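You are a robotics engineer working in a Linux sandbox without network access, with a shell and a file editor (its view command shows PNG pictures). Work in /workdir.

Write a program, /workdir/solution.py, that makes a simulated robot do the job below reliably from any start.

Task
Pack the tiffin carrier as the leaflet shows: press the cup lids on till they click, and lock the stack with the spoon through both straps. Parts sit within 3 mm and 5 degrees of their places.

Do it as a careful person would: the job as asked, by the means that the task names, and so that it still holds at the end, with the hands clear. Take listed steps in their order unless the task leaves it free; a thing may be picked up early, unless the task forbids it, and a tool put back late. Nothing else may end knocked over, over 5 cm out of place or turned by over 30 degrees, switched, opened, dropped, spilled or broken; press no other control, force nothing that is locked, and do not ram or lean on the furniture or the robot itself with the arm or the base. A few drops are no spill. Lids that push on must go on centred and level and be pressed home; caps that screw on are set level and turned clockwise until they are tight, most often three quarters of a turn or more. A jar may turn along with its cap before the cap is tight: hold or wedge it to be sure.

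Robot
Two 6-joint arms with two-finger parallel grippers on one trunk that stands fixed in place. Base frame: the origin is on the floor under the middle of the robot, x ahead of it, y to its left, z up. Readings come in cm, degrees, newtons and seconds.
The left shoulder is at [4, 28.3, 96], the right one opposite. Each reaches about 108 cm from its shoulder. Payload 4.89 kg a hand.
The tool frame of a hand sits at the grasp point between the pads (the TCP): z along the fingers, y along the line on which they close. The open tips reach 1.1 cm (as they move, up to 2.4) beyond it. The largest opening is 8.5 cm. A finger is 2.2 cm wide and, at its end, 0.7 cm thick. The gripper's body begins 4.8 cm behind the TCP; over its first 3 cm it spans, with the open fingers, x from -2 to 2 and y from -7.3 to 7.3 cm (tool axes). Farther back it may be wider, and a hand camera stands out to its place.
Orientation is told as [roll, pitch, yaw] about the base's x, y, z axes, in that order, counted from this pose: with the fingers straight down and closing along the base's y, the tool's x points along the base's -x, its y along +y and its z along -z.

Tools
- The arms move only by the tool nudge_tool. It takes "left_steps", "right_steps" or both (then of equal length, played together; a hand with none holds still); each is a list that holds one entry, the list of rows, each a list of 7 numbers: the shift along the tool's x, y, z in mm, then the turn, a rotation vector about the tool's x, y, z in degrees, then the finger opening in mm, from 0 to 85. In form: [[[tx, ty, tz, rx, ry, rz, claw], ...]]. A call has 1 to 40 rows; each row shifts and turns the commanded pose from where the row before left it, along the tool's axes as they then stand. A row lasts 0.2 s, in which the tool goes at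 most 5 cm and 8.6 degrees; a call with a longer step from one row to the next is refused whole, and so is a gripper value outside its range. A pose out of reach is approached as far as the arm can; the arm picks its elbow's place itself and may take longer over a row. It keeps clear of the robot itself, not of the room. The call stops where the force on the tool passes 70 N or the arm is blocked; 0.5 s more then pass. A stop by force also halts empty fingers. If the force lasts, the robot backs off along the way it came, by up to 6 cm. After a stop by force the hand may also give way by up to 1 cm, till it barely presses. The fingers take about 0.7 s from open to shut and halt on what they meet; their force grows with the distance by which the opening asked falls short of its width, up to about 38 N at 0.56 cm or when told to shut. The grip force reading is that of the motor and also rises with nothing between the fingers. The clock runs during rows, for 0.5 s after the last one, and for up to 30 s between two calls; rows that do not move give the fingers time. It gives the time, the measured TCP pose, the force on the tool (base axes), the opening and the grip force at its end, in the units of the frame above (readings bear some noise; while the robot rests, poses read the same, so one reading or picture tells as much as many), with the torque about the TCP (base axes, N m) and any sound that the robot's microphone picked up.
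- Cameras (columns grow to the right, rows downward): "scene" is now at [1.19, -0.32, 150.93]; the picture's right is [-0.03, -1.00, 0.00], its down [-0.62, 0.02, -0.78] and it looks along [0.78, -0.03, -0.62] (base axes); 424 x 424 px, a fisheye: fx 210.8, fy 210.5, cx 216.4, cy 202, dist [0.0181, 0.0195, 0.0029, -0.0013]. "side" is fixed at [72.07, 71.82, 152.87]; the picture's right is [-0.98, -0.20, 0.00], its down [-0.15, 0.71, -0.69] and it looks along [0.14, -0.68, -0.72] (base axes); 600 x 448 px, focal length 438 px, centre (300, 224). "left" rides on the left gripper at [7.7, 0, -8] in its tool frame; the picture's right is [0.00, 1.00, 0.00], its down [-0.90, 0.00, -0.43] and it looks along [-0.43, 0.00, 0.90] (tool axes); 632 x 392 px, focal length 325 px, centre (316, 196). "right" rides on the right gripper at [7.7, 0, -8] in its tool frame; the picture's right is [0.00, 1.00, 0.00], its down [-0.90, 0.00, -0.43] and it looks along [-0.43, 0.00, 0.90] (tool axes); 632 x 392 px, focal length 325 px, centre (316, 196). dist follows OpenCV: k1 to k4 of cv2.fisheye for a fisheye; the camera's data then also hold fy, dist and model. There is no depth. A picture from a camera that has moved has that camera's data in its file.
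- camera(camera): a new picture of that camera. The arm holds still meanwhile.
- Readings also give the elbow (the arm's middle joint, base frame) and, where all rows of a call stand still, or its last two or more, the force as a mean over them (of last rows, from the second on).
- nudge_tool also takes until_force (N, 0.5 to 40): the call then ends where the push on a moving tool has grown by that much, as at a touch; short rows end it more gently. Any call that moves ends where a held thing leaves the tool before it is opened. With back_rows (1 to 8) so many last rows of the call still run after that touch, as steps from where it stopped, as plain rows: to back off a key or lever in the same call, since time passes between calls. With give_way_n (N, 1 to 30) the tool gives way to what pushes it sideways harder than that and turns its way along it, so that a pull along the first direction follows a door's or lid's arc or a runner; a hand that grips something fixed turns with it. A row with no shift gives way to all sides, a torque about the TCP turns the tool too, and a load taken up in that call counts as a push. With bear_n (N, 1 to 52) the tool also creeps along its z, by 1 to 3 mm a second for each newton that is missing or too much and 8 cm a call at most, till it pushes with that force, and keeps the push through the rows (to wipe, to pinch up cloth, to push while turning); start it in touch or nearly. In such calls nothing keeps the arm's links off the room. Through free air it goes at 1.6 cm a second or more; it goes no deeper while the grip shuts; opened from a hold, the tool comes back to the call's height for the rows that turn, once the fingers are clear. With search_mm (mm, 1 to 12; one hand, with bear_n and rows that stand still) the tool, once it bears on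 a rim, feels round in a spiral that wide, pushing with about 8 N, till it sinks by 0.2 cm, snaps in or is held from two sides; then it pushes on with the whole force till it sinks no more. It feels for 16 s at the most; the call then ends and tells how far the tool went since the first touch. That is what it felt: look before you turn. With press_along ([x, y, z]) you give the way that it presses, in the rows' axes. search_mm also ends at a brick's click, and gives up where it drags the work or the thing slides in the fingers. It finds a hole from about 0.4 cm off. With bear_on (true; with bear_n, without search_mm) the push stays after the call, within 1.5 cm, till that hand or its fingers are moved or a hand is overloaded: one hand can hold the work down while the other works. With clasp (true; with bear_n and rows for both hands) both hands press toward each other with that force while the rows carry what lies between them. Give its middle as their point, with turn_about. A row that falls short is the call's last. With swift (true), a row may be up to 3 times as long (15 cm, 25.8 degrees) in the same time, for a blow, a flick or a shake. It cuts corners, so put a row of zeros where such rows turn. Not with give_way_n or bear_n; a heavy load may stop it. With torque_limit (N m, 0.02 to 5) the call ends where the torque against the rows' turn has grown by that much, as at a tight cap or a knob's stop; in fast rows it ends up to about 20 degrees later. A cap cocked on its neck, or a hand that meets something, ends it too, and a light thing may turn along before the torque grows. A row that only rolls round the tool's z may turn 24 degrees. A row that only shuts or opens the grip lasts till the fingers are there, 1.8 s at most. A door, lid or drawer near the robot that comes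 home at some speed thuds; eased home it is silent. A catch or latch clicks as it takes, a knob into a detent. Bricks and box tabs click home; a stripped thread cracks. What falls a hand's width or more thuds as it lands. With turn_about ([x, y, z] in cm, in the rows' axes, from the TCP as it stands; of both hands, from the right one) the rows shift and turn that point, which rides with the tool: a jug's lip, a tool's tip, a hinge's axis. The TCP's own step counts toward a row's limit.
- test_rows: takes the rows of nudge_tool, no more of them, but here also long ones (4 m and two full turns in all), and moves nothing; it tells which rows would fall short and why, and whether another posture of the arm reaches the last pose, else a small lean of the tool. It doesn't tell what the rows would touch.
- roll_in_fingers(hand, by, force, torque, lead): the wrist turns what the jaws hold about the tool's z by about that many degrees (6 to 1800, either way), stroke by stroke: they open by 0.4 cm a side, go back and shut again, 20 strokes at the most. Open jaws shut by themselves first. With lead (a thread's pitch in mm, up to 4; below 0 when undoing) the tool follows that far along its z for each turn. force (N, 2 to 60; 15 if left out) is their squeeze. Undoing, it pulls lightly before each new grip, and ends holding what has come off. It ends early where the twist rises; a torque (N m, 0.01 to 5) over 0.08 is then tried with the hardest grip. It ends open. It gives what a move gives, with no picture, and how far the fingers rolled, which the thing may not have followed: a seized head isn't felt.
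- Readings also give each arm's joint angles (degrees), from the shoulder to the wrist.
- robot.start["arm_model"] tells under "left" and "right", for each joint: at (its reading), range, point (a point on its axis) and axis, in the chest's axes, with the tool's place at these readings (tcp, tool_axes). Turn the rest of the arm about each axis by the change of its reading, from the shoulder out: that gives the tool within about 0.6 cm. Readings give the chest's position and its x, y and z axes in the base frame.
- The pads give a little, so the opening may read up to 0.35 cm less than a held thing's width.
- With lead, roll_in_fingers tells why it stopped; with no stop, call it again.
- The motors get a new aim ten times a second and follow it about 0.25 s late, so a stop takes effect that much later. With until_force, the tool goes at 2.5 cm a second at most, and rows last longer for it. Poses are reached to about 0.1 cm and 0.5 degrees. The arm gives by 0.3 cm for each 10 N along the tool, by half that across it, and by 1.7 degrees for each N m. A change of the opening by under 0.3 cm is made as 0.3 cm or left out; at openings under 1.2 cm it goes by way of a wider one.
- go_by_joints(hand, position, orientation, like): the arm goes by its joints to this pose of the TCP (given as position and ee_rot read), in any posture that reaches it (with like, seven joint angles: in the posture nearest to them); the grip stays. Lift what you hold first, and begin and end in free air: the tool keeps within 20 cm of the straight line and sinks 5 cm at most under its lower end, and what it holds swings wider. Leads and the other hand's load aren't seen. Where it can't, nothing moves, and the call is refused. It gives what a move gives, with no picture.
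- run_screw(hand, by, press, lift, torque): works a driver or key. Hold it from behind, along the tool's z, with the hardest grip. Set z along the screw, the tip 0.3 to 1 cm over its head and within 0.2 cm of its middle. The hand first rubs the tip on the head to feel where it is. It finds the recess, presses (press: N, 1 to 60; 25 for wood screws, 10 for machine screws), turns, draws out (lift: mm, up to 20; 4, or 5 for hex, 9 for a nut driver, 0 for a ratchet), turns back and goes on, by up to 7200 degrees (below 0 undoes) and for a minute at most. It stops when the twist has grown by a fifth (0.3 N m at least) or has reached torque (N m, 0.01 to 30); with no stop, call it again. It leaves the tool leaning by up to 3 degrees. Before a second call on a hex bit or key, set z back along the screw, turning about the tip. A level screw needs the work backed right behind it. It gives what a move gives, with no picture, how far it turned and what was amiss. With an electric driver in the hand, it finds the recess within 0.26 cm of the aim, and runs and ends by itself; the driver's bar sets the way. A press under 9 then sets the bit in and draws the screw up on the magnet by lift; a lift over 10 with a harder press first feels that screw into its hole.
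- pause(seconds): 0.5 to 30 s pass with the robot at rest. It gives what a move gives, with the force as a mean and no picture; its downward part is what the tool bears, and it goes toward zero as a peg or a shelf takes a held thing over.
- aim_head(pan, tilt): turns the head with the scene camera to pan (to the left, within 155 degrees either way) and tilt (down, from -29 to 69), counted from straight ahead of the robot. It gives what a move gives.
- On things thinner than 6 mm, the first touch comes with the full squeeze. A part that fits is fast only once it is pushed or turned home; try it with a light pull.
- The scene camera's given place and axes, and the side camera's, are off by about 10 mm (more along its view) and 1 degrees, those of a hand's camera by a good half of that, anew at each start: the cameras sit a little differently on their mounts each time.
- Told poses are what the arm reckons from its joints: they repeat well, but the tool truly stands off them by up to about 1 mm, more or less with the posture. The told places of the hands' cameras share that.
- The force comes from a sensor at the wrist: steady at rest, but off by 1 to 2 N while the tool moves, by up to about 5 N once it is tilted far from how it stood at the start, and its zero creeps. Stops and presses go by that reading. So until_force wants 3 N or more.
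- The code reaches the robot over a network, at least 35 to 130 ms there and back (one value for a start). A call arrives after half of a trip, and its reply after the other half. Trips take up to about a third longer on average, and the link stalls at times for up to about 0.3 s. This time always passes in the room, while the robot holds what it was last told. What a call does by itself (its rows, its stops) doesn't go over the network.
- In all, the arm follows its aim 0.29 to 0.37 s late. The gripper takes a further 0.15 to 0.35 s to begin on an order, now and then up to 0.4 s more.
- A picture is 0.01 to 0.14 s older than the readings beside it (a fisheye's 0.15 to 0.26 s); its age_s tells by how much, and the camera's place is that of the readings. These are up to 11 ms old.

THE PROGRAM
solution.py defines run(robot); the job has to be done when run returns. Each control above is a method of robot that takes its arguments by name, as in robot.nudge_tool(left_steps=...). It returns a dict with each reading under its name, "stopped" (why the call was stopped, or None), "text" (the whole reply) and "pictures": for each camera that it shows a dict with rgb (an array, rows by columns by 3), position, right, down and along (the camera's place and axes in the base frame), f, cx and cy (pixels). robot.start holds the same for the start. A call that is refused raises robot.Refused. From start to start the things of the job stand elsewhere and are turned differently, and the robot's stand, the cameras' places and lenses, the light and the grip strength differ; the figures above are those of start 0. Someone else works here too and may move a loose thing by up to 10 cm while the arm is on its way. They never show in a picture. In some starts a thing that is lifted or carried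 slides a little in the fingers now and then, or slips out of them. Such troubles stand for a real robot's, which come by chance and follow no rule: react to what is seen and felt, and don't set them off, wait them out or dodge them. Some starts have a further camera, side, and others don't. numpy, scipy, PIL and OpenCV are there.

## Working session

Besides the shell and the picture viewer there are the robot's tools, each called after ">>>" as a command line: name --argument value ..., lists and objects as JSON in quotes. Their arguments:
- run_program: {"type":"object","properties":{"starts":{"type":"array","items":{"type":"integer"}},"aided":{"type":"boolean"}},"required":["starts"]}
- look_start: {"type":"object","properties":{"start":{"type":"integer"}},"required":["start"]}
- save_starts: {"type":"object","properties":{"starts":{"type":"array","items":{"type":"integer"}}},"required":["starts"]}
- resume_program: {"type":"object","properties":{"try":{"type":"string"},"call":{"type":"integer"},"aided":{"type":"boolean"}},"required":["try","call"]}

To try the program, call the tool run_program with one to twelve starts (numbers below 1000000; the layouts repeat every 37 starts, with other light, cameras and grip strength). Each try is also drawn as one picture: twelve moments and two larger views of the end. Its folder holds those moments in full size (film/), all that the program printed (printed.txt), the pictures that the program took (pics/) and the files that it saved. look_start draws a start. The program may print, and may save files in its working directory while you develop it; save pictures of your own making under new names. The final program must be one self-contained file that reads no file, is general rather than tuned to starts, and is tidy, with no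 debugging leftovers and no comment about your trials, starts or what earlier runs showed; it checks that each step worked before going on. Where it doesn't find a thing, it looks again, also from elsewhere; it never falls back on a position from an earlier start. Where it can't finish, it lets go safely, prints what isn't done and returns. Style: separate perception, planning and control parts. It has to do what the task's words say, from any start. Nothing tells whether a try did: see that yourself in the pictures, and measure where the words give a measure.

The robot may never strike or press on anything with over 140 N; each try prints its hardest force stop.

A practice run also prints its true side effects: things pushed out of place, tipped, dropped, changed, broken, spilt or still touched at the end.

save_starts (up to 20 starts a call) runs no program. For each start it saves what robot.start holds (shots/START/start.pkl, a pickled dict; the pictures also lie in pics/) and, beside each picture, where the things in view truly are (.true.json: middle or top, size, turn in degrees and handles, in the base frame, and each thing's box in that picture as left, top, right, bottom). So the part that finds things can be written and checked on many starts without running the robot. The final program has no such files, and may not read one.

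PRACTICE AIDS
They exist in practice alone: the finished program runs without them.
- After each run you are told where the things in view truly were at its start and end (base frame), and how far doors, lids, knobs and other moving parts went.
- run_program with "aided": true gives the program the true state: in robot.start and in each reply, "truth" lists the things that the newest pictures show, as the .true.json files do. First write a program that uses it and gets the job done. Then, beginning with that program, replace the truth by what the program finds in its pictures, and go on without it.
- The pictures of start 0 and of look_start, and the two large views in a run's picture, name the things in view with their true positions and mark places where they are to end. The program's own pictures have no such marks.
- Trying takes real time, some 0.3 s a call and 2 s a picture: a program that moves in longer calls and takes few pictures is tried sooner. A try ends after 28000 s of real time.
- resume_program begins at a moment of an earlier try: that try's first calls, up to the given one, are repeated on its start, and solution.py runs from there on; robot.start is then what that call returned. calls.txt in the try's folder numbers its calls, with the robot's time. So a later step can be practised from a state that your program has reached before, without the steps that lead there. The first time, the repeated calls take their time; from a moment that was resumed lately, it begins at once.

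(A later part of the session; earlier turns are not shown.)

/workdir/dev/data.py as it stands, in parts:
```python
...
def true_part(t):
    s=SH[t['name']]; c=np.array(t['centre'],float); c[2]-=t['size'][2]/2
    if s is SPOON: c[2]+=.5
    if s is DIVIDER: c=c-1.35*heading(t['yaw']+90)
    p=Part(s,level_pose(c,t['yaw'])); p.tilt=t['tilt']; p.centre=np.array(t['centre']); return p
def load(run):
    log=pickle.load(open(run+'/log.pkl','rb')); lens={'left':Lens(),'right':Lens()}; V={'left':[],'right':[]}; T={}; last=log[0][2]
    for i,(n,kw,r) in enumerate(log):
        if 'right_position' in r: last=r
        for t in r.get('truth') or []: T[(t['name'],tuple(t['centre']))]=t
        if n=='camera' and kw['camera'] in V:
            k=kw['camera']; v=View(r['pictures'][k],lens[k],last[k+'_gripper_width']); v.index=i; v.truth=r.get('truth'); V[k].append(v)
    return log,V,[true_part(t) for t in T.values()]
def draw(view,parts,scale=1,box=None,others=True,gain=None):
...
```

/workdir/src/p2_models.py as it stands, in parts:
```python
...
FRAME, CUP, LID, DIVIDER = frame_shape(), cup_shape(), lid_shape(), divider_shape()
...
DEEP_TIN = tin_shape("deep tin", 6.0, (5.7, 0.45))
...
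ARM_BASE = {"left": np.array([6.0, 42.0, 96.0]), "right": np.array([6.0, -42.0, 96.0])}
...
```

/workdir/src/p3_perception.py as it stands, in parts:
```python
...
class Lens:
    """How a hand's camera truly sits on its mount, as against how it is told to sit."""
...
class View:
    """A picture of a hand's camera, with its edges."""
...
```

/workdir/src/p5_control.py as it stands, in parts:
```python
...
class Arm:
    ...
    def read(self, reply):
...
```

```bash
cd /workdir; cat runs/019_start6/out.txt | cut -c1-200; echo; tail -22 runs/019_start2/out.txt | cut -c1-200
```

```text
[34] survey missing ['divider'] [np.float64(0.33), np.float64(0.18)] {'left': (array([ 0.09, -0.53, -0.17, -0.58, -0.24,  0.38]), np.float64(-0.09)), 'right': (array([ 0.32,  0.48, -1.43,  0.15, -0.29
    spoon:0.73/4 handle:0.69/1 cup:0.65/0 lid:0.62/0 cup:0.60/1 cup:0.59/1 lid:0.58/1 lid:0.57/0 dumpling:0.56/1 dumpling:0.53/1 dumpling:0.50/0 deep tin:0.65/0 cover:0.63/1 deep tin:0.63/15 flatbread
[34] search ['divider']
[45]    follow 5 True cup s0.65 tilt 0.6/0 err [0.02 0.04 0.  ]
[45]    follow 5 True lid s0.65 tilt 0.1/0 err [0.07 0.03 0.  ]
[45]    follow 5 True cup s0.64 tilt 0.4/0 err [ 0.07 -0.02  0.  ]
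[45]    follow 5 True cup s0.65 tilt 0.3/0 err [0.03 0.03 0.01]
[45]    follow 5 True lid s0.66 tilt 0.2/0 err [0.06 0.04 0.02]
[45]    follow 5 True dumpling s0.62 tilt 0.9/0 err [ 0.08 -0.    0.06]
[45]    follow 5 True dumpling s0.59 tilt 0.7/0 err [0.06 0.03 0.08]
[45]    follow 5 True dumpling s0.57 tilt 0.2/0 err [ 0.05  0.02 -0.04]
[45] PICK frame [75.88 -6.48 73.96] right slant 0 merit 1.68 t=96
[47]    follow 1 True frame s0.69 tilt 0.6/0 err [ 0.01  0.08 -0.1 ] yaw -1.1
[47]    follow 1 True frame s0.68 tilt 0.4/0 err [ 0.01  0.08 -0.08] yaw -1.0
[49]    follow 1 True frame s0.68 tilt 0.8/0 err [ 0.02  0.1  -0.13] yaw -1.3
[49]    follow 2 True frame s0.70 tilt 0.6/0 err [ 0.02  0.09 -0.11] yaw -1.2
[55]    held frame s0.65 tilt 0.3/1 err [-0.03 -0.01 -0.12] yaw -0.5 moved [-0.03 -0.03  0.04  0.28 -0.21  0.61]
[57]    lowered -0.13 miss [ 0.05 -0.01 -0.13] F [-0.2  0.1 -1.9] w 0.27
[66]    stack 3 frame s0.67 tilt 0.0/0 err [-0.01  0.04 -0.01] yaw -0.2
[66] PICK deep tin [69.46 13.8  75.76] left slant 0 merit 1.67 t=138
[69]    follow 1 True deep tin s0.56 tilt 0.4/0 err [-0.02  0.01 -0.03]
[69]    follow 1 True deep tin s0.58 tilt 0.4/0 err [-0.03  0.01  0.01]
[71]    follow 1 True deep tin s0.61 tilt 0.5/0 err [ 0.04  0.02 -0.17]
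[71]    follow 2 True deep tin s0.58 tilt 0.3/0 err [ 0.01  0.   -0.12]
[77]    held deep tin s0.67 tilt 0.6/0 err [ 0.11 -0.08 -0.12] moved [-0.09  0.05 -0.03  0.32 -0.08  0.53]
[77]    stack 1 frame s0.53 tilt 0.0/0 err [-0.05 -0.    0.1 ] yaw -2.5
[79]    held deep tin s0.50 tilt 0.1/1 err [ 0.08 -0.04 -0.11] moved [ 0.    0.   -0.02  0.05  0.1  -0.05]
[79]    stack 2 frame s0.57 tilt 0.0/0 err [-0.02 -0.06  0.08] yaw -1.5
[81]    lowered -0.03 miss [ 0.03  0.04 -0.03] F [ 0.3 -0.3  0.8] w 0.36
[91]    stack 3 frame s0.44 tilt 0.0/0 err [-0.03 -0.02  0.07] yaw -0.2
[91]   SEAT first deep tin s0.65 off [-0.04 -0.08  0.09] tilt 0.9 yaw -0.0 misfit 0.38 true [-0.   -0.1   0.05] 0
[91] PICK cup [ 64.93 -21.47  75.61] right slant 0 merit 0.58 t=196
[94]    follow 1 True cup s0.64 tilt 1.7/0 err [ 0.17  0.03 -0.07]
[94]    follow 1 True cup s0.64 tilt 1.9/0 err [ 0.18  0.02 -0.08]
[96]    follow 1 True cup s0.73 tilt 1.4/0 err [ 0.18  0.07 -0.08]
[96]    follow 2 True cup s0.70 tilt 1.5/0 err [ 0.16  0.04 -0.05]
[102]    held cup s0.80 tilt 0.6/2 err [ 0.1   0.09 -0.09] moved [-0.01 -0.02  0.04 -0.65  0.15  0.  ]
[102]    stack 1 stack s0.63 tilt 0.0/0 err [-0.01  0.02  0.24] yaw -0.3
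[104]    held cup s0.68 tilt 0.5/1 err [ 0.17  0.05 -0.1 ] moved [-0.01 -0.    0.03 -0.29 -0.3   0.  ]
[104]    stack 2 stack s0.58 tilt 0.0/0 err [-0.01  0.01  0.19] yaw -0.3
[106]    lowered -0.13 miss [ 0.07  0.09 -0.13] F [ 0.3 -0.4  1.2] w 4.72
[116]    stack 3 stack s0.60 tilt 0.0/0 err [-0.01  0.03  0.16] yaw -0.1
[116]   SEAT green relish s0.79 off [-0.07 -0.06 -0.07] tilt 0.3 yaw -0.0 misfit 0.31 true [ 0.   -0.1   0.05] 0
[116] PICK cup [ 65.02 -29.26  75.6 ] right slant 16 merit 0.71 t=262
[118]    follow 1 True cup s0.78 tilt 1.6/0 err [0.14 0.06 0.02]
[118]    follow 1 True cup s0.78 tilt 2.4/0 err [0.18 0.07 0.01]
[120]    follow 1 True cup s0.71 tilt 9.9/0 err [ 0.62  0.02 -0.24]
[120]    follow 2 True cup s0.84 tilt 1.5/0 err [ 0.14  0.04 -0.02]
[126]    held cup s0.68 tilt 1.1/2 err [-0.01  0.09  0.  ] moved [ 0.04 -0.   -0.05 -0.07  1.18 -0.04]
[126]    stack 1 stack s0.70 tilt 0.0/0 err [-0.05  0.04  0.25] yaw -0.1
[128]    held cup s0.79 tilt 0.3/1 err [ 0.03 -0.01  0.  ] moved [-0.    0.    0.01  0.05 -0.02  0.04]
[128]    stack 2 stack s0.72 tilt 0.0/0 err [-0.05  0.02  0.24] yaw 0.3
[130]    lowered -0.11 miss [ 0.02  0.02 -0.11] F [ 0.3 -0.2 -0.3] w 4.72
[140]    stack 3 stack s0.58 tilt 0.0/0 err [-0.01  0.04  0.16] yaw 0.0
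[140]   SEAT green relish s0.79 off [-0.06 -0.07 -0.07] tilt 0.4 yaw 0.0 misfit 0.29 true [ 0.   -0.1   0.05] 0
[140]   SEAT red relish s0.79 off [-0.01  0.01 -0.08] tilt 0.5 yaw -0.0 misfit 0.19 true [ 0.03 -0.06  0.05] 0
[140] PICK cup [ 70.77 -38.12  75.6 ] right slant 16 merit 0.72 t=325
[142]    follow 1 True cup s0.74 tilt 0.3/0 err [ 0.07 -0.03  0.04]
[142]    follow 1 True cup s0.76 tilt 1.0/0 err [ 0.09 -0.07  0.03]
[144]    follow 1 True cup s0.73 tilt 7.8/0 err [ 0.48 -0.12 -0.19]
[144]    follow 2 True cup s0.77 tilt 7.6/0 err [ 0.45 -0.11 -0.12]
[150]    held cup s0.71 tilt 6.4/8 err [-0.02 -0.02 -0.03] moved [-0.08 -0.02 -0.05 -0.45  6.76 -0.3 ]
[150]    stack 1 stack s0.72 tilt 0.0/0 err [-0.02  0.03  0.27] yaw -0.3
[152]    held cup s0.73 tilt 0.9/2 err [ 0.03  0.08 -0.08] moved [-0.01 -0.01  0.02 -0.57 -0.49 -0.19]
[152]    stack 2 stack s0.69 tilt 0.0/0 err [-0.01  0.03  0.21] yaw -0.5
[154]    lowered -0.12 miss [-0.05 -0.06 -0.12] F [-0.1 -0.3  1.6] w 4.72
[164]    stack 3 stack s0.59 tilt 0.0/0 err [-0.01  0.01  0.17] yaw -0.4
[164]   SEAT green relish s0.80 off [-0.07 -0.05 -0.08] tilt 0.2 yaw 0.0 misfit 0.30 true [ 0.   -0.1   0.05] 0
[164]   SEAT red relish s0.76 off [ 0.02 -0.02 -0.07] tilt 0.2 yaw -0.0 misfit 0.15 true [ 0.03 -0.06  0.05] 0
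[164]   SEAT yellow relish s0.69 off [ 0.09 -0.1  -0.06] tilt 0.1 yaw 0.0 misfit 0.46 true [ 0.16 -0.15  0.05] 0
[164] PICK lid [ 69.81 -48.31  75.56] right slant 0 merit 0.98 t=390
[166]    follow 1 True lid s0.65 tilt 0.6 at [ 69.83 -48.34  75.52]
[166]    follow 1 True lid s0.65 tilt 0.6 at [ 69.83 -48.34  75.52]
[168]    follow 1 True lid s0.72 tilt 0.3 at [ 69.82 -48.32  75.56]
[168]    follow 2 True lid s0.74 tilt 0.3 at [ 69.82 -48.33  75.56]
[174]    held lid s0.59 tilt 0.1 at [72.16 -4.43 93.92] moved [ 0.05 -0.01 -0.05 -0.07 -0.06 -0.  ]
[174]    stack 1 stack s0.66 tilt 0.0/0 err [-0.02  0.    0.22] yaw -0.4
[176]    held lid s0.62 tilt 0.4 at [72.14 -4.42 81.12] moved [ 0.02  0.   -0.06  0.04  0.42  0.  ]
[176]    stack 2 stack s0.62 tilt 0.0/0 err [-0.03  0.    0.22] yaw -0.3
[178]    lowered 0.15 miss [0.04 0.   0.15] F [-0.1 -0.4  1.2] w 1.41
[182]    REPLY  snap
[188]    stack 3 stack s0.58 tilt 0.0/0 err [0.   0.04 0.17] yaw 0.1
[188]   SEAT green relish s0.66 off [ 0.02 -0.09  0.  ] tilt 0.5 yaw 0.0 misfit 0.31 true [ 0.   -0.1   0.05] 0
[188]   SEAT red relish s0.81 off [-0.01  0.04 -0.1 ] tilt 0.6 yaw -0.0 misfit 0.25 true [ 0.03 -0.06  0.05] 0
[188]   SEAT yellow relish s0.72 off [ 0.08 -0.09 -0.09] tilt 0.5 yaw 0.0 misfit 0.41 true [ 0.06 -0.15  0.05] 0
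[188] PICK lid [ 72.66 -21.36  75.62] right slant 8 merit 0.78 t=440
[190]    follow 1 True lid s0.57 tilt 1.7/0 err [ 0.11  0.06 -0.18]
[190]    follow 1 True lid s0.61 tilt 0.7/0 err [ 0.1   0.05 -0.12]
[192]    follow 1 True lid s0.67 tilt 0.3/0 err [ 0.1   0.04 -0.08]
[192]    follow 2 True lid s0.67 tilt 0.3/0 err [ 0.09  0.04 -0.06]
[198]    held lid s0.50 tilt 0.3/0 err [ 0.06  0.04 -0.07] moved [ 0.04 -0.   -0.   -0.04 -0.09 -0.02]
[198]    stack 1 stack s0.70 tilt 0.0/0 err [-0.04  0.03  0.21] yaw 0.6
[200]    held lid s0.58 tilt 0.1/0 err [ 0.01  0.03 -0.02] moved [ 0.01 -0.   -0.02 -0.05 -0.1  -0.02]
[200]    stack 2 stack s0.68 tilt 0.0/0 err [-0.03  0.04  0.21] yaw 0.2
[202]    lowered 0.03 miss [0.03 0.01 0.03] F [ 0.4 -0.2  0.2] w 1.36
[206]    REPLY  snap
[212]    stack 3 stack s0.58 tilt 0.0/0 err [0.   0.04 0.17] yaw 0.0
[212]   SEAT green relish s0.69 off [ 0.02 -0.12  0.02] tilt 0.8 yaw -0.0 misfit 0.41 true [ 0.   -0.1   0.05] 0
[212]   SEAT red relish s0.65 off [ 0.   -0.    0.01] tilt 0.4 yaw -0.0 misfit 0.08 true [ 0.03 -0.06  0.05] 0
[212]   SEAT yellow relish s0.70 off [ 0.1  -0.13 -0.06] tilt 0.3 yaw -0.0 misfit 0.54 true [ 0.06 -0.15  0.05] 0
[212] PICK lid [ 72.77 -29.17  75.6 ] right slant 8 merit 0.75 t=516
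[214]    follow 1 True lid s0.64 tilt 0.1/0 err [ 0.08  0.01 -0.07]
[214]    follow 1 True lid s0.65 tilt 0.1/0 err [ 0.08  0.01 -0.06]
[216]    follow 1 True lid s0.71 tilt 0.2/0 err [ 0.08  0.03 -0.07]
[216]    follow 2 True lid s0.72 tilt 0.2/0 err [ 0.08  0.02 -0.07]
[222]    held lid s0.53 tilt 0.4/0 err [ 0.04  0.02 -0.07] moved [0.03 0.   0.02 0.14 0.34 0.04]
[222]    stack 1 stack s0.67 tilt 0.0/0 err [0.04 0.02 0.29] yaw 1.5
[224]    held lid s0.56 tilt 0.4/0 err [ 0.08  0.   -0.01] moved [-0.02 -0.    0.01  0.12  0.14  0.02]
[224]    stack 2 stack s0.68 tilt 0.0/0 err [ 0.05 -0.    0.24] yaw -0.8
[226]    lowered -0.06 miss [-0.03  0.03 -0.06] F [ 0.2 -0.4  1.3] w 1.41
[230]    REPLY  snap
[236]    stack 3 stack s0.58 tilt 0.0/0 err [0.06 0.04 0.16] yaw 0.0
[236]   SEAT green relish s0.64 off [ 0.04 -0.07  0.02] tilt 0.3 yaw 0.0 misfit 0.27 true [ 0.05 -0.    0.05] 0
[236]   SEAT red relish s0.62 off [0.05 0.02 0.02] tilt 1.0 yaw 0.0 misfit 0.20 true [0.06 0.1  0.05] 0
[236]   SEAT yellow relish s0.67 off [ 0.02 -0.13  0.01] tilt 0.4 yaw 0.0 misfit 0.42 true [-0.01 -0.1   0.05] 0
[236] PICK deep tin [85.57 12.46 75.48] left slant 0 merit 1.66 t=583
[239]    follow 1 True deep tin s0.58 tilt 15.0/14 err [0.01 0.77 0.14]
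[239]    follow 1 True deep tin s0.59 tilt 15.1/14 err [-0.    0.78  0.16]
[241]    follow 1 True deep tin s0.55 tilt 14.3/14 err [ 0.12  0.77 -0.09]
[241]    follow 2 True deep tin s0.57 tilt 14.4/14 err [0.05 0.73 0.04]
[247]    held deep tin s0.57 tilt 1.1/0 err [ 0.17 -0.07  0.09] moved [ 0.07 -0.04 -0.11 -1.04 -0.33  0.33]
[247]    stack 1 stack s0.62 tilt 0.0/0 err [0.03 0.01 0.27] yaw 6.6
[249]    held deep tin s0.54 tilt 0.6/1 err [ 0.14 -0.01  0.05] moved [-0.02  0.01  0.   -0.05  0.49  0.  ]
[249]    stack 2 stack s0.51 tilt 0.0/0 err [0.05 0.01 0.35] yaw 7.8
[251]    lowered -0.14 miss [-0.01  0.01 -0.14] F [0.4 0.  1.2] w 0.36
[260]    stack 3 stack s0.55 tilt 0.0/0 err [ 0.03 -0.04  0.09] yaw -0.0
[260]    follow 3 False closed cup s0.64 tilt 0.3/0 err [-0.04 -0.03  0.05]
Traceback (most recent call last):
  File "solution.py", line 1664, in run
    try: _run(_R)
         ~~~~^^^^
  File "solution.py", line 1597, in run
    Job(robot).do()
    ~~~~~~~~~~~~~^^
  File "solution.py", line 1588, in do
    self.pack([SECOND_TIN])
    ~~~~~~~~~^^^^^^^^^^^^^^
  File "solution.py", line 1557, in pack
    self.install(step)
    ~~~~~~~~~~~~^^^^^^
  File "solution.py", line 1550, in install
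    self.inspect(arm)
    ~~~~~~~~~~~~^^^^^
  File "solution.py", line 1635, in g
    r=f(s,*a,**k)
  File "solution.py", line 1441, in inspect
    raise Unfinished(f"lost {step.name}")
<run_path>.Unfinished: lost green relish

[260] END t=636 cpu=57

  File "solution.py", line 1664, in run
    try: _run(_R)
         ~~~~^^^^
  File "solution.py", line 1597, in run
    Job(robot).do()
    ~~~~~~~~~~~~~^^
  File "solution.py", line 1585, in do
    self.pack(CUPS)
    ~~~~~~~~~^^^^^^
  File "solution.py", line 1557, in pack
    self.install(step)
    ~~~~~~~~~~~~^^^^^^
  File "solution.py", line 1546, in install
    self.pick(part, plan)
    ~~~~~~~~~^^^^^^^^^^^^
  File "solution.py", line 1635, in g
    r=f(s,*a,**k)
  File "solution.py", line 1461, in pick
    raise Setback(f"the {part.shape.name} isn't where it was")
<run_path>.Setback: the cup isn't where it was

[84] END t=189 cpu=24
```

```bash
cd /workdir; python3 - <<'E'
L=[l.split() for l in open('runs/019_start6/calls.txt')]
t=[0]+[float(l[1]) for l in L]
print(' '.join(f"{l[0]}{l[3][0]}:{b-a:.1f}" for l,a,b in zip(L,t,t[1:]) if int(l[0])<35 or 116<int(l[0])<141))
E
cat > dev/data2.py <<'E'
exec(open('/workdir/dev/data.py').read())
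def load2(run):
    """views of a traced run, with the lenses as they were calibrated"""
    log,S=pickle.load(open(run+'/log2.pkl','rb')); lens={k:Lens() for k in ARM_BASE}
    for k in lens: lens[k].correction,lens[k].zoom=S[-1][2][k]
    files=sorted(f for f in glob.glob(run+'/pics/*.png') if not f.split('/')[-1].startswith('000'))
    idx=[i for i,(n,kw,r) in enumerate(log) if n=='camera']; F=dict(zip(idx,files))
    def view(i):
        n,kw,r=log[i]; k=kw['camera']; last=next(q for _,_,q in log[i::-1] if 'right_position' in q)
        p=dict(r['pictures'][k]); p['rgb']=cv2.imread(F[i])[:,:,::-1]; assert k in F[i]
        v=View(p,lens[k],last[k+'_gripper_width']); v.index=i; v.side=k; v.file=F[i]; v.truth=[true_part(t) for t in r.get('truth') or []]; return v
    return log,S,idx,view
E
cat > /tmp/v.py <<'E'
exec(open('/workdir/dev/data2.py').read())
log,S,idx,view=load2('runs/019_start6'); ims=[]
for i in (71,77,79,120,126,128,247,249,260):
    v=view(i); ims.append(draw(v,[p for p in v.truth if p.tilt<3 and p.shape in (CUP,DEEP_TIN,FRAME)],.84))
cv2.imwrite('pics/m1.png',np.vstack([np.hstack(ims[k:k+3]) for k in(0,3,6)]))
E
python3 /tmp/v.py
```

```text
1n:4.0 2n:5.5 3c:0.1 4n:3.5 5c:0.1 6n:3.5 7c:0.0 8n:3.5 9c:0.1 10n:3.5 11c:0.1 12n:3.5 13c:0.1 14n:4.3 15c:0.0 16n:4.6 17c:0.0 18n:14.2 19n:5.7 20c:0.0 21n:3.6 22c:0.0 23n:3.5 24c:0.1 25n:3.5 26c:0.1 27n:3.5 28c:0.0 29n:3.6 30c:0.0 31n:4.2 32c:0.0 33n:4.6 34c:0.0 117n:9.6 118c:0.1 119n:3.5 120c:0.1 121n:2.7 122n:1.9 123n:1.1 124n:2.7 125n:4.6 126c:0.0 127n:8.0 128c:0.0 129n:3.0 130n:3.4 131n:1.1 132n:1.1 133n:8.7 134n:1.3 135n:3.5 136c:0.1 137n:4.9 138c:0.1 139n:5.2 140c:0.0
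```

View /workdir/pics/m1.png

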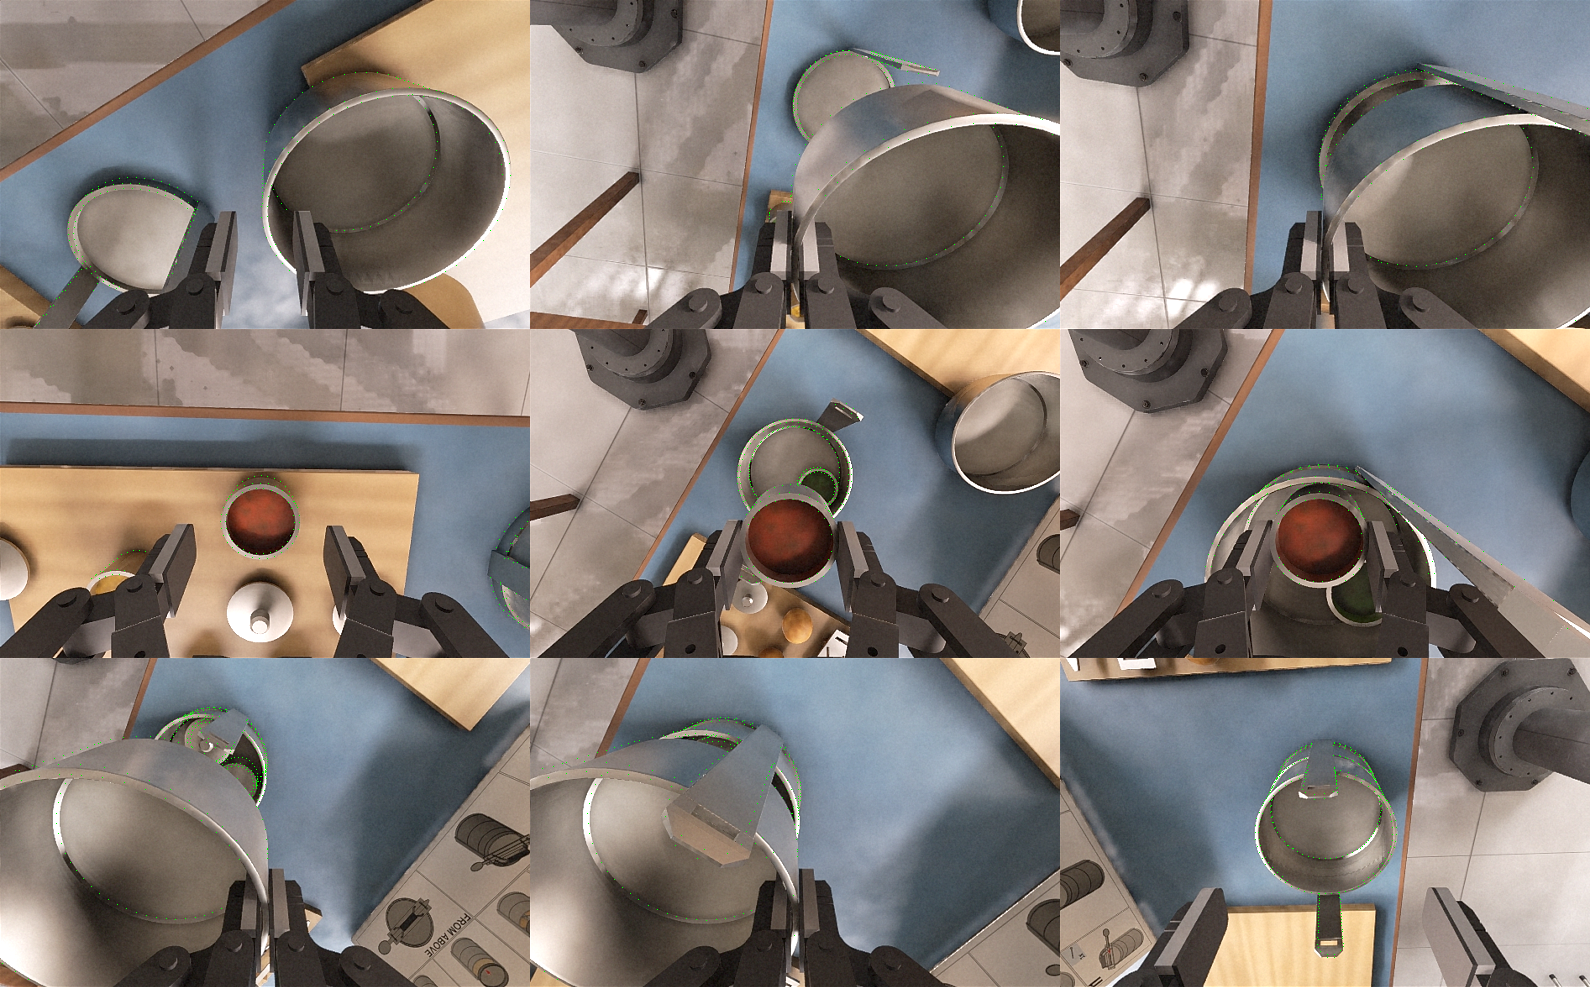

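```bash
cd /workdir; ls; wc -l src/*.py dev/*.py; cat build.sh; cat src/p1_geometry.py src/p2_models.py
```

```text
build.sh
dev
pics
runs
shots
solution.py
src
start0
tools_summ.py
   118 src/p1_geometry.py
   333 src/p2_models.py
   426 src/p3_perception.py
   298 src/p4_planning.py
   107 src/p5_control.py
   315 src/p6_job.py
    38 dev/boards_part.py
    65 dev/calib_test.py
    20 dev/cam.py
    47 dev/data.py
    12 dev/data2.py
    30 dev/e1.py
    25 dev/e2.py
    19 dev/e3.py
    33 dev/e4.py
    30 dev/e5.py
    14 dev/e6.py
    31 dev/lib0.py
   104 dev/lib1.py
    15 dev/mont.py
    42 dev/prof.py
    12 dev/rec.py
    50 dev/survey.py
    50 dev/t_boards.py
    17 dev/t_calib.py
    25 dev/t_find.py
    23 dev/t_hand.py
    10 dev/t_hand2.py
    32 dev/t_plan.py
    70 dev/trace.py
     7 dev/wrap.py
    15 dev/zoom.py
  2433 total
#!/bin/bash
cd /workdir; cat src/p[1-6]*.py > solution.py; for f in "$@"; do cat dev/$f.py >> solution.py; done; python3 -c "import ast;ast.parse(open('solution.py').read())"
"""Pack the tiffin carrier as its leaflet shows and lock it with the spoon.

The file has six parts: geometry, models of the things and of the robot, perception, planning,
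control, and the job that ties them together. Lengths are in cm, angles in degrees, forces in
newtons. A pose is a 4 x 4 matrix.
"""
import functools
import itertools
from dataclasses import dataclass, field, replace

import cv2
import numpy as np
from scipy.spatial.transform import Rotation

# ======================================================================================
# Geometry
# ======================================================================================

X, Y, UP = np.eye(3)
FINGERS_DOWN = np.diag([-1.0, 1.0, -1.0])


def norm(v):
    return np.linalg.norm(v, axis=-1)


def unit(v):
    v = np.asarray(v, float)
    return v / (norm(v)[..., None] + 1e-12)


def heading(angle):
    """Level unit vector(s) at this angle from x."""
    a = np.radians(angle)
    return np.stack([np.cos(a), np.sin(a), np.zeros_like(a)], -1)


def bearing(v):
    return np.degrees(np.arctan2(v[1], v[0]))


def wrapped(angle, period=360):
    return (angle + period / 2) % period - period / 2


def angle_between(a, b):
    return np.degrees(np.arccos(np.clip(unit(a) @ unit(b), -1, 1)))


def rotation(vector):
    return Rotation.from_rotvec(vector, degrees=True).as_matrix()


def rotation_vector(matrix):
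    return Rotation.from_matrix(matrix).as_rotvec(degrees=True)


def pose(position=(0, 0, 0), axes=np.eye(3)):
    T = np.eye(4)
    T[:3, :3], T[:3, 3] = axes, position
    return T


def turned(axis, angle):
    return pose(axes=rotation(unit(axis) * angle))


def level_pose(position, yaw=0.0):
    return pose(position) @ turned(UP, yaw)


def inverse(T):
    return pose(-T[:3, :3].T @ T[:3, 3], T[:3, :3].T)


def shifted(T, offset):
    return pose(T[:3, 3] + offset, T[:3, :3])


def apply(T, points):
    return np.asarray(points, float) @ T[:3, :3].T + T[:3, 3]


def place_of(T):
    return T[:3, 3]


def yaw_of(T):
    return bearing(T[:3, 0])


def tilt_of(T):
    return angle_between(T[:3, 2], UP)


def aligned(T, axis):
    """T, turned about its origin by the least that brings its z onto the axis."""
    swing = unit(np.cross(T[:3, 2], axis)) * angle_between(T[:3, 2], axis)
    return pose(place_of(T), rotation(swing) @ T[:3, :3])


def nudged(T, step):
    """T after a shift along and a turn about its own axes, given as six numbers."""
    return T @ pose(step[:3], rotation(step[3:]))


def step_of(T):
    return np.append(place_of(T), rotation_vector(T[:3, :3]))


def between(A, B, share):
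    swing = rotation_vector(A[:3, :3].T @ B[:3, :3])
    position = (1 - share) * place_of(A) + share * place_of(B)
    return pose(position, A[:3, :3] @ rotation(share * swing))


def grid(*axes):
    return np.stack(np.meshgrid(*axes, indexing="ij"), -1)


# ======================================================================================
# Models: the parts and the robot
# ======================================================================================

TABLE_HEIGHT = 74.0
BOARD_SIZE, BOARD_THICKNESS, BOARD_SPACING = 31.0, 1.6, 61.0
SKIN = 0.04  # solids are this much smaller when they hide things, so that their own edges show


@dataclass
class Ring:
    """A solid of revolution between two radii and two heights."""
    inner: float
    outer: float
    low: float
    high: float
    frame: np.ndarray = field(default_factory=pose)

    def hides(self, eye, points):
        start = apply(inverse(self.frame), eye)
        ray = (points - eye) @ self.frame[:3, :3]
        ends = (np.array([[self.low + SKIN], [self.high - SKIN]]) - start[2]) / (ray[:, 2] + 1e-9)
        enter, leave = np.maximum(ends.min(0), 0), np.minimum(ends.max(0), 1)
        nearest = np.clip(-(ray[:, :2] @ start[:2]) / (norm(ray[:, :2]) ** 2 + 1e-9), enter, leave)
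        radius = norm(start[:2] + np.array([nearest, enter, leave])[..., None] * ray[:, :2])
        outside_bore = radius[1:].max(0) > self.inner + SKIN
        return (enter < leave) & (radius[0] < self.outer - SKIN) & outside_bore

    def surface(self):
        rims = [(self.outer, z) for z in steps(self.low, self.high, 0.7)]
        rims += [(r, self.high) for r in steps(self.inner, self.outer, 0.7)[:-1]]
        circles = [r * heading(steps(0, 360, 25 / max(r, 0.3))) + z * UP for r, z in rims]
        return apply(self.frame, np.vstack(circles))

    def distance(self, points):
        local = apply(inverse(self.frame), points)
        radius, height = norm(local[:, :2]), local[:, 2]
        sideways = np.maximum(radius - self.outer, (self.inner or -np.inf) - radius)
        return signed_length(np.column_stack([sideways, np.maximum(self.low - height, height - self.high)]))


@dataclass
class Box:
    low: tuple
    high: tuple
    frame: np.ndarray = field(default_factory=pose)

    def hides(self, eye, points):
        start = apply(inverse(self.frame), eye)
        ray = (points - eye) @ self.frame[:3, :3]
        ends = (np.add([[self.low], [self.high]], [[[SKIN]], [[-SKIN]]]) - start) / (ray + 1e-9)
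        return np.maximum(ends.min(0).max(1), 0) < np.minimum(ends.max(0).min(1), 1)

    def surface(self):
        points = grid(*(steps(a, b, 0.7) for a, b in zip(self.low, self.high)))
        return apply(self.frame, points.reshape(-1, 3))

    def distance(self, points):
        local = apply(inverse(self.frame), points)
        return signed_length(np.maximum(self.low - local, local - self.high))


def signed_length(excess):
    """Distance from a box, given how far beyond its faces a point is; below 0 inside."""
    return norm(np.maximum(excess, 0)) + np.minimum(excess.max(-1), 0)


def steps(first, last, longest):
    return np.linspace(first, last, int(np.ceil(abs(last - first) / longest - 1e-9)) + 1)


# An edge is an array of samples: a point, the edge's direction there, and a radius. Where the
# radius isn't zero, the edge is the outline of a round body with the point on its axis.

def edge(points, directions, radius=0.0):
    directions = np.broadcast_to(unit(directions), points.shape)
    return np.column_stack([points, directions, np.full(len(points), radius)])


def circle(radius, height, count=None):
    count = count or int(16 + 7 * radius)
    angles = np.arange(count) * 360 / count
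    return edge(radius * heading(angles) + height * UP, heading(angles + 90))


def line(start, end, spacing=0.5, radius=0.0):
    start, run = np.array(start, float), np.subtract(end, start)
    count = max(1, round(norm(run) / spacing))
    return edge(start + np.outer((np.arange(count) + 0.5) / count, run), run, radius)


def polyline(corners, spacing=0.5):
    return np.vstack([line(a, b, spacing) for a, b in zip(corners, corners[1:])])


def rectangle(x0, x1, y0, y1, z, spacing=0.5):
    return polyline([(x0, y0, z), (x1, y0, z), (x1, y1, z), (x0, y1, z), (x0, y0, z)], spacing)


def outline(start, end, radius, spacing=0.5):
    return np.vstack([line(start, end, spacing, radius), line(end, start, spacing, radius)])


def bead(radius, height, thickness):
    """Both outlines of a rolled rim."""
    core = circle(radius, height)
    return np.vstack([edge(core[:, :3], sign * core[:, 3:6], thickness) for sign in (-1, 1)])


def moved(T, samples):
    return np.column_stack([apply(T, samples[:, :3]), samples[:, 3:6] @ T[:3, :3].T, samples[:, 6]])


class Shape:
    """A kind of part. Its origin lies under its middle, level with its foot."""

    def __init__(self, name, edges, solids, period=0, leans=(), rests=(0, BOARD_THICKNESS),
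                 patch=None, food=False, doubts=(), least_score=0.35):
        self.name, self.edges, self.solids = name, np.vstack(edges), solids
        self.period = period  # turn about z after which it looks the same; 0 if it is round
        self.leans = leans  # tilts at which it rests when it hangs over a board's edge
        self.rests = rests  # heights over the table at which it may lie level
        self.patch, self.food = patch, food  # a circle on its top, and whether that shows food or steel
        self.doubts = doubts  # moves that hardly change how it looks from afar
        self.least_score = least_score  # that a find must have to be believed
        self.surface = np.vstack([solid.surface() for solid in solids])
        self.height = self.surface[:, 2].max()
        self.radius = norm(self.surface[:, :2]).max()
        self.size = np.hypot(self.radius, self.height / 2)


def tin_shape(name, height, floor):
    """An open tin with a rounded rim; floor is the radius and height of what is seen inside it."""
    edges = [bead(5.96, height - 0.14, 0.15), circle(*floor), circle(6.08, 0.5),
             outline(0.5 * UP, (height - 0.3) * UP, 6.08)]
    return Shape(name, edges, [Ring(5.8, 6.1, 0.5, height - 0.14), Ring(5.9, 6.02, 0.5, height),
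                                Ring(0, 5.8, 0, floor[1])],
                 leans=[15], patch=circle(3, floor[1]), food=floor[1] > 1, least_score=0.45)


def cup_shape():
    edges = [circle(2.35, 3), circle(2.04, 3), circle(2.35, 0), outline(0 * UP, 3 * UP, 2.35)]
    return Shape("cup", edges, [Ring(2.04, 2.35, 0, 3), Ring(0, 2.04, 0, 1.8)], leans=[25, 38],
                 patch=circle(0.8, 1.9), food=True)


def lid_shape():
    edges = [circle(2.46, 0.7), circle(0.48, 2.2, 12),
             outline(1.0 * UP, 2.0 * UP, 0.7, 0.3), circle(0.7, 1.95, 12)]
    solids = [Ring(0, 1.9, 0, 0.5), Ring(0, 2.45, 0.5, 0.72), Ring(0, 0.7, 0.72, 1.97),
              Ring(0, 0.5, 1.9, 2.2)]
    return Shape("lid", edges, solids, leans=[25, 38, 51], patch=circle(1.7, 0.75))


def divider_shape():
    edges, solids = [circle(0.6, 3.6, 12), outline(2 * UP, 3.6 * UP, 0.63, 0.4)], [Ring(0, 0.63, 0, 3.6)]
    for angle, y in itertools.product((90, 210, 330), (-0.12, 0.12)):
        side = polyline([(0.7, y, 2), (5.65, y, 2), (5.65, y, 0), (0.7, y, 0)])
        edges.append(moved(turned(UP, angle), side))
    solids += [Box((0, -0.12, 0), (5.65, 0.12, 2), turned(UP, angle)) for angle in (90, 210, 330)]
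    return Shape("divider", edges, solids, period=120, leans=[20])


def dumpling_shape():
    edges = [edge(np.tile(1.8 * UP, (40, 1)), heading(np.arange(40) * 9.0), 1.95)]
    solids = [Ring(0, 1.3, 0, 3.6), Ring(0, 1.9, 0.9, 2.7)]
    return Shape("dumpling", edges, solids, patch=circle(0.7, 3.6), food=True)


def frame_shape():
    edges = [circle(6.27, 0.95), circle(5.82, 0.95), circle(6.25, 0)]
    solids = [Ring(0, 6.25, 0, 0.4), Ring(5.82, 6.25, 0, 0.95)]
    for sign in (-1, 1):
        for x in (6.25 * sign, 6.55 * sign):
            edges.append(polyline([(x, -1, 1), (x, -1, 17.9), (x, -0.55, 18.5), (x, 0.55, 18.5),
                                   (x, 1, 17.9), (x, 1, 1)], 0.7))
        solids.append(Box((6.4 * sign - 0.15, -1, 0), (6.4 * sign + 0.15, 1, 18.5)))
    return Shape("frame", edges, solids, period=180, rests=[0],
                 doubts=[turned(UP, angle) for angle in range(0, 180, 4)], least_score=0.42)


def handle_shape():
    along_x = pose([0, 0, 4.7]) @ turned(Y, 90)
    edges = [rectangle(-7.4, 7.4, -1.7, 1.7, 0.3), outline((-3, 0, 4.7), (3, 0, 4.7), 0.8),
             *(rectangle(x - 0.22, x + 0.22, -1.15, 1.15, 0.3) for x in (-6.4, 6.4))]
    solids = [Box((-7.4, -1.7, 0), (7.4, 1.7, 0.3)), Ring(0, 0.8, -3, 3, along_x)]
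    return Shape("handle", edges, solids, period=180, rests=(0, 1.6, 2.4), least_score=0.5)


def spoon_shape():
    angles = np.linspace(-150, 150, 24)
    bowl = edge(heading(angles) * [2.13, 1.6, 0] + [8.62, 0, 0.3], heading(angles + 90) * [2.13, 1.6, 0])
    stem = polyline([(6.4, -0.5, 0.3), (-9.55, -0.5, 0.3), (-10.75, -0.2, 0.3), (-10.75, 0.2, 0.3),
                     (-9.55, 0.5, 0.3), (6.4, 0.5, 0.3)])
    solids = [Box((-10.75, -0.5, 0), (6.5, 0.5, 0.3)), Ring(0, 1.6, 0, 0.3, pose([8.62, 0, 0]))]
    return Shape("spoon", [stem, bowl], solids, period=360, rests=(0.2, 1.8, 2.8), least_score=0.58,
                 doubts=[level_pose(shift * X, yaw) for shift in steps(-6, 6, 0.5) for yaw in (0, 180)])


def board_shape(depth, width):
    x, y = depth / 2, width / 2
    board = Shape("board", [rectangle(-x, x, -y, y, BOARD_THICKNESS, 1.0)],
                  [Box((-x, -y, 1.5), (x, y, BOARD_THICKNESS))], period=180, rests=[0],
                  doubts=[pose(shift * way) for shift in steps(-3, 3, 0.4) for way in (X, Y)])
    board.surface = rectangle(-x, x, -y, y, BOARD_THICKNESS)[:, :3]
    return board


def joined(name, base, top, seat, **options):
    """The shape of base with top fixed to it at the pose seat."""
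    solids = [replace(solid, frame=seat @ solid.frame) for solid in top.solids]
    return Shape(name, [base.edges, moved(seat, top.edges)], [*base.solids, *solids], **options)


FRAME, CUP, LID, DIVIDER = frame_shape(), cup_shape(), lid_shape(), divider_shape()
DUMPLING, HANDLE, SPOON = dumpling_shape(), handle_shape(), spoon_shape()
DEEP_TIN = tin_shape("deep tin", 6.0, (5.7, 0.45))
BREAD_TIN = tin_shape("flatbread tin", 3.6, (5.56, 1.1))
COVER = tin_shape("cover", 2.0, (5.7, 0.45))
LID_SEAT = pose(2.55 * UP)
CLOSED_CUP = joined("closed cup", CUP, LID, LID_SEAT)
BOARDS = board_shape(32.4, 30), board_shape(30, 30)


@dataclass(eq=False)
class Part:
    shape: Shape
    pose: np.ndarray
    score: float = 0.0  # how well the pictures bore this pose out, from 0 to 1
    redness: float = 0.0  # of a cup's relish

    @property
    def place(self):
        return place_of(self.pose)

    @property
    def middle(self):
        return apply(self.pose, self.shape.height / 2 * UP)

    @property
    def surface(self):
        return apply(self.pose, self.shape.surface)

    def hides(self, eye, points):
        back = inverse(self.pose)
        eye, points = apply(back, eye), apply(back, points)
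        return np.any([solid.hides(eye, points) for solid in self.shape.solids], axis=0)


# The robot. MOUNT is the pose of a hand's camera in the tool frame.

ARM_BASE = {"left": np.array([6.0, 42.0, 96.0]), "right": np.array([6.0, -42.0, 96.0])}
MOUNT = pose([7.7, 0, -8], np.array([[0, 1, 0], [-0.9027, 0, -0.4303], [-0.4303, 0, 0.9027]]).T)
WIDE_OPEN = 8.5
LONGEST_REACH, WIDEST_ROLL, WRIST_RADIUS = 79.3, 168, 7.0


def fingertip(width):
    """How far the fingertips reach beyond the TCP at this opening."""
    return np.sqrt(5.75 ** 2 - (width / 2 - 0.57) ** 2) - 3.3


def finger_boxes(width):
    """Boxes round the finger on the +y side: half its size in x, then its span in y and z."""
    inner, tip, share = width / 2, fingertip(width), width / WIDE_OPEN
    knee_y, knee_z = 6.3 + share, -6.35 - 2.4 * share
    boxes = [(half, inner, inner + thickness, tip - far, tip - near) for half, thickness, near, far in (
        (1.1, 0.73, 0, 3.8), (0.7, 1.28, 0.65, 4.6), (1.25, 1.05, 3.82, 5.8), (1.25, 1.33, 4.1, 5.8),
        (1.2, 2.85, 4.4, 5.8), (1.2, 3.1, 4.7, 5.8))]
    boxes += [(1.6, 0, max(inner + 0.9, 1.6), -8.5, tip - 5.7), (1.95, 0, max(inner, 2.0), -8.5, -5.2)]
    for k in range(3):
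        boxes.append((1.25 + 0.05 * k, 0, np.interp(k + 1, (0, 3), (inner + 3.1, knee_y)),
                      knee_z - 1.2, np.interp(k, (0, 3), (tip - 4.9, knee_z + 0.9))))
    return [((-x, y0, z0), (x, y1, z1)) for x, y0, y1, z0, z1 in boxes]


@functools.cache
def hand_boxes(width):
    """Low and high corners of boxes round the +y half of the hand, with its camera and wrist."""
    body = [((-3, 0, -10), (3, 3.8, -5.2)), ((-3.8, 0, -22), (3.8, 2.2, -9)),
            ((-2.2, 0, -22), (2.2, 3.8, -9)), ((-3.1, 0, -22), (3.1, 3.1, -9)),
            ((6.6, 0, -12), (9.5, 1.5, -8.8)), ((3, 0, -13.2), (7, 1, -10.5)),
            ((-5.5, 0, -12.5), (-3, 1.65, -8.6))]
    return np.moveaxis(np.array(finger_boxes(width) + body, float), 1, 0)


@functools.cache
def hand_corners(width):
    half = np.vstack([grid(*zip(low, high)).reshape(-1, 3) for low, high in zip(*hand_boxes(width))])
    return np.vstack([half, half * [1, -1, 1]])


@dataclass
class Posture:
    reach: float  # from the shoulder to the forearm's end
    roll: float  # of the last joint
    swing: float  # of the first joint
    wrist: np.ndarray  # middles of balls that enclose the wrist and the forearm's end

    @property
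    def possible(self):
        return self.reach < LONGEST_REACH and abs(self.roll) < WIDEST_ROLL


def posture(side, tool):
    """How the arm stands, elbow up, with its tool at this pose."""
    offset = 13.4 if side == "right" else -13.4
    wrist = place_of(tool) - 24.2 * tool[:3, 2]
    outward = wrist - ARM_BASE[side]
    swing = bearing(outward) - np.degrees(np.arcsin(np.clip(offset / norm(outward[:2]), -1, 1)))
    across = heading(swing + 90)
    link = unit(np.cross(tool[:3, 2], across))
    forearm_end = wrist - 10 * link - offset * across
    roll = np.degrees(np.arctan2(tool[:3, 1] @ link, -tool[:3, 0] @ link))
    balls = np.array([wrist, wrist - 10 * link, forearm_end])
    return Posture(norm(forearm_end - ARM_BASE[side]), roll, swing, balls)


def pad_edges(width):
    """The edges of the pads that the hand's camera sees, and a step to the bright side of each."""
    face, tip = width / 2, fingertip(width)
    near, far, root = face + 0.15, face + 0.68, tip - 3.79
    edges = [(line((1.1, near, root), (1.1, near, tip - 0.5), 0.2), Y),
             (line((1.1, far, root), (1.1, far, tip - 1.3), 0.2), -Y),
             (line((1.1, near + 0.1, root), (1.1, far - 0.1, root), 0.04), UP),
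             (line((-1.1, face, root), (-1.1, face, tip - 0.5), 0.2), -X),
             (line((-0.6, face, tip), (0.6, face, tip), 0.08), UP)]
    samples = np.vstack([samples for samples, _ in edges])
    brighter = np.vstack([np.tile(0.1 * way, (len(samples), 1)) for samples, way in edges])
    mirror = np.diag([1.0, -1.0, 1.0, 1.0])
    return np.vstack([samples, moved(mirror, samples)]), np.vstack([brighter, apply(mirror, brighter)])
```

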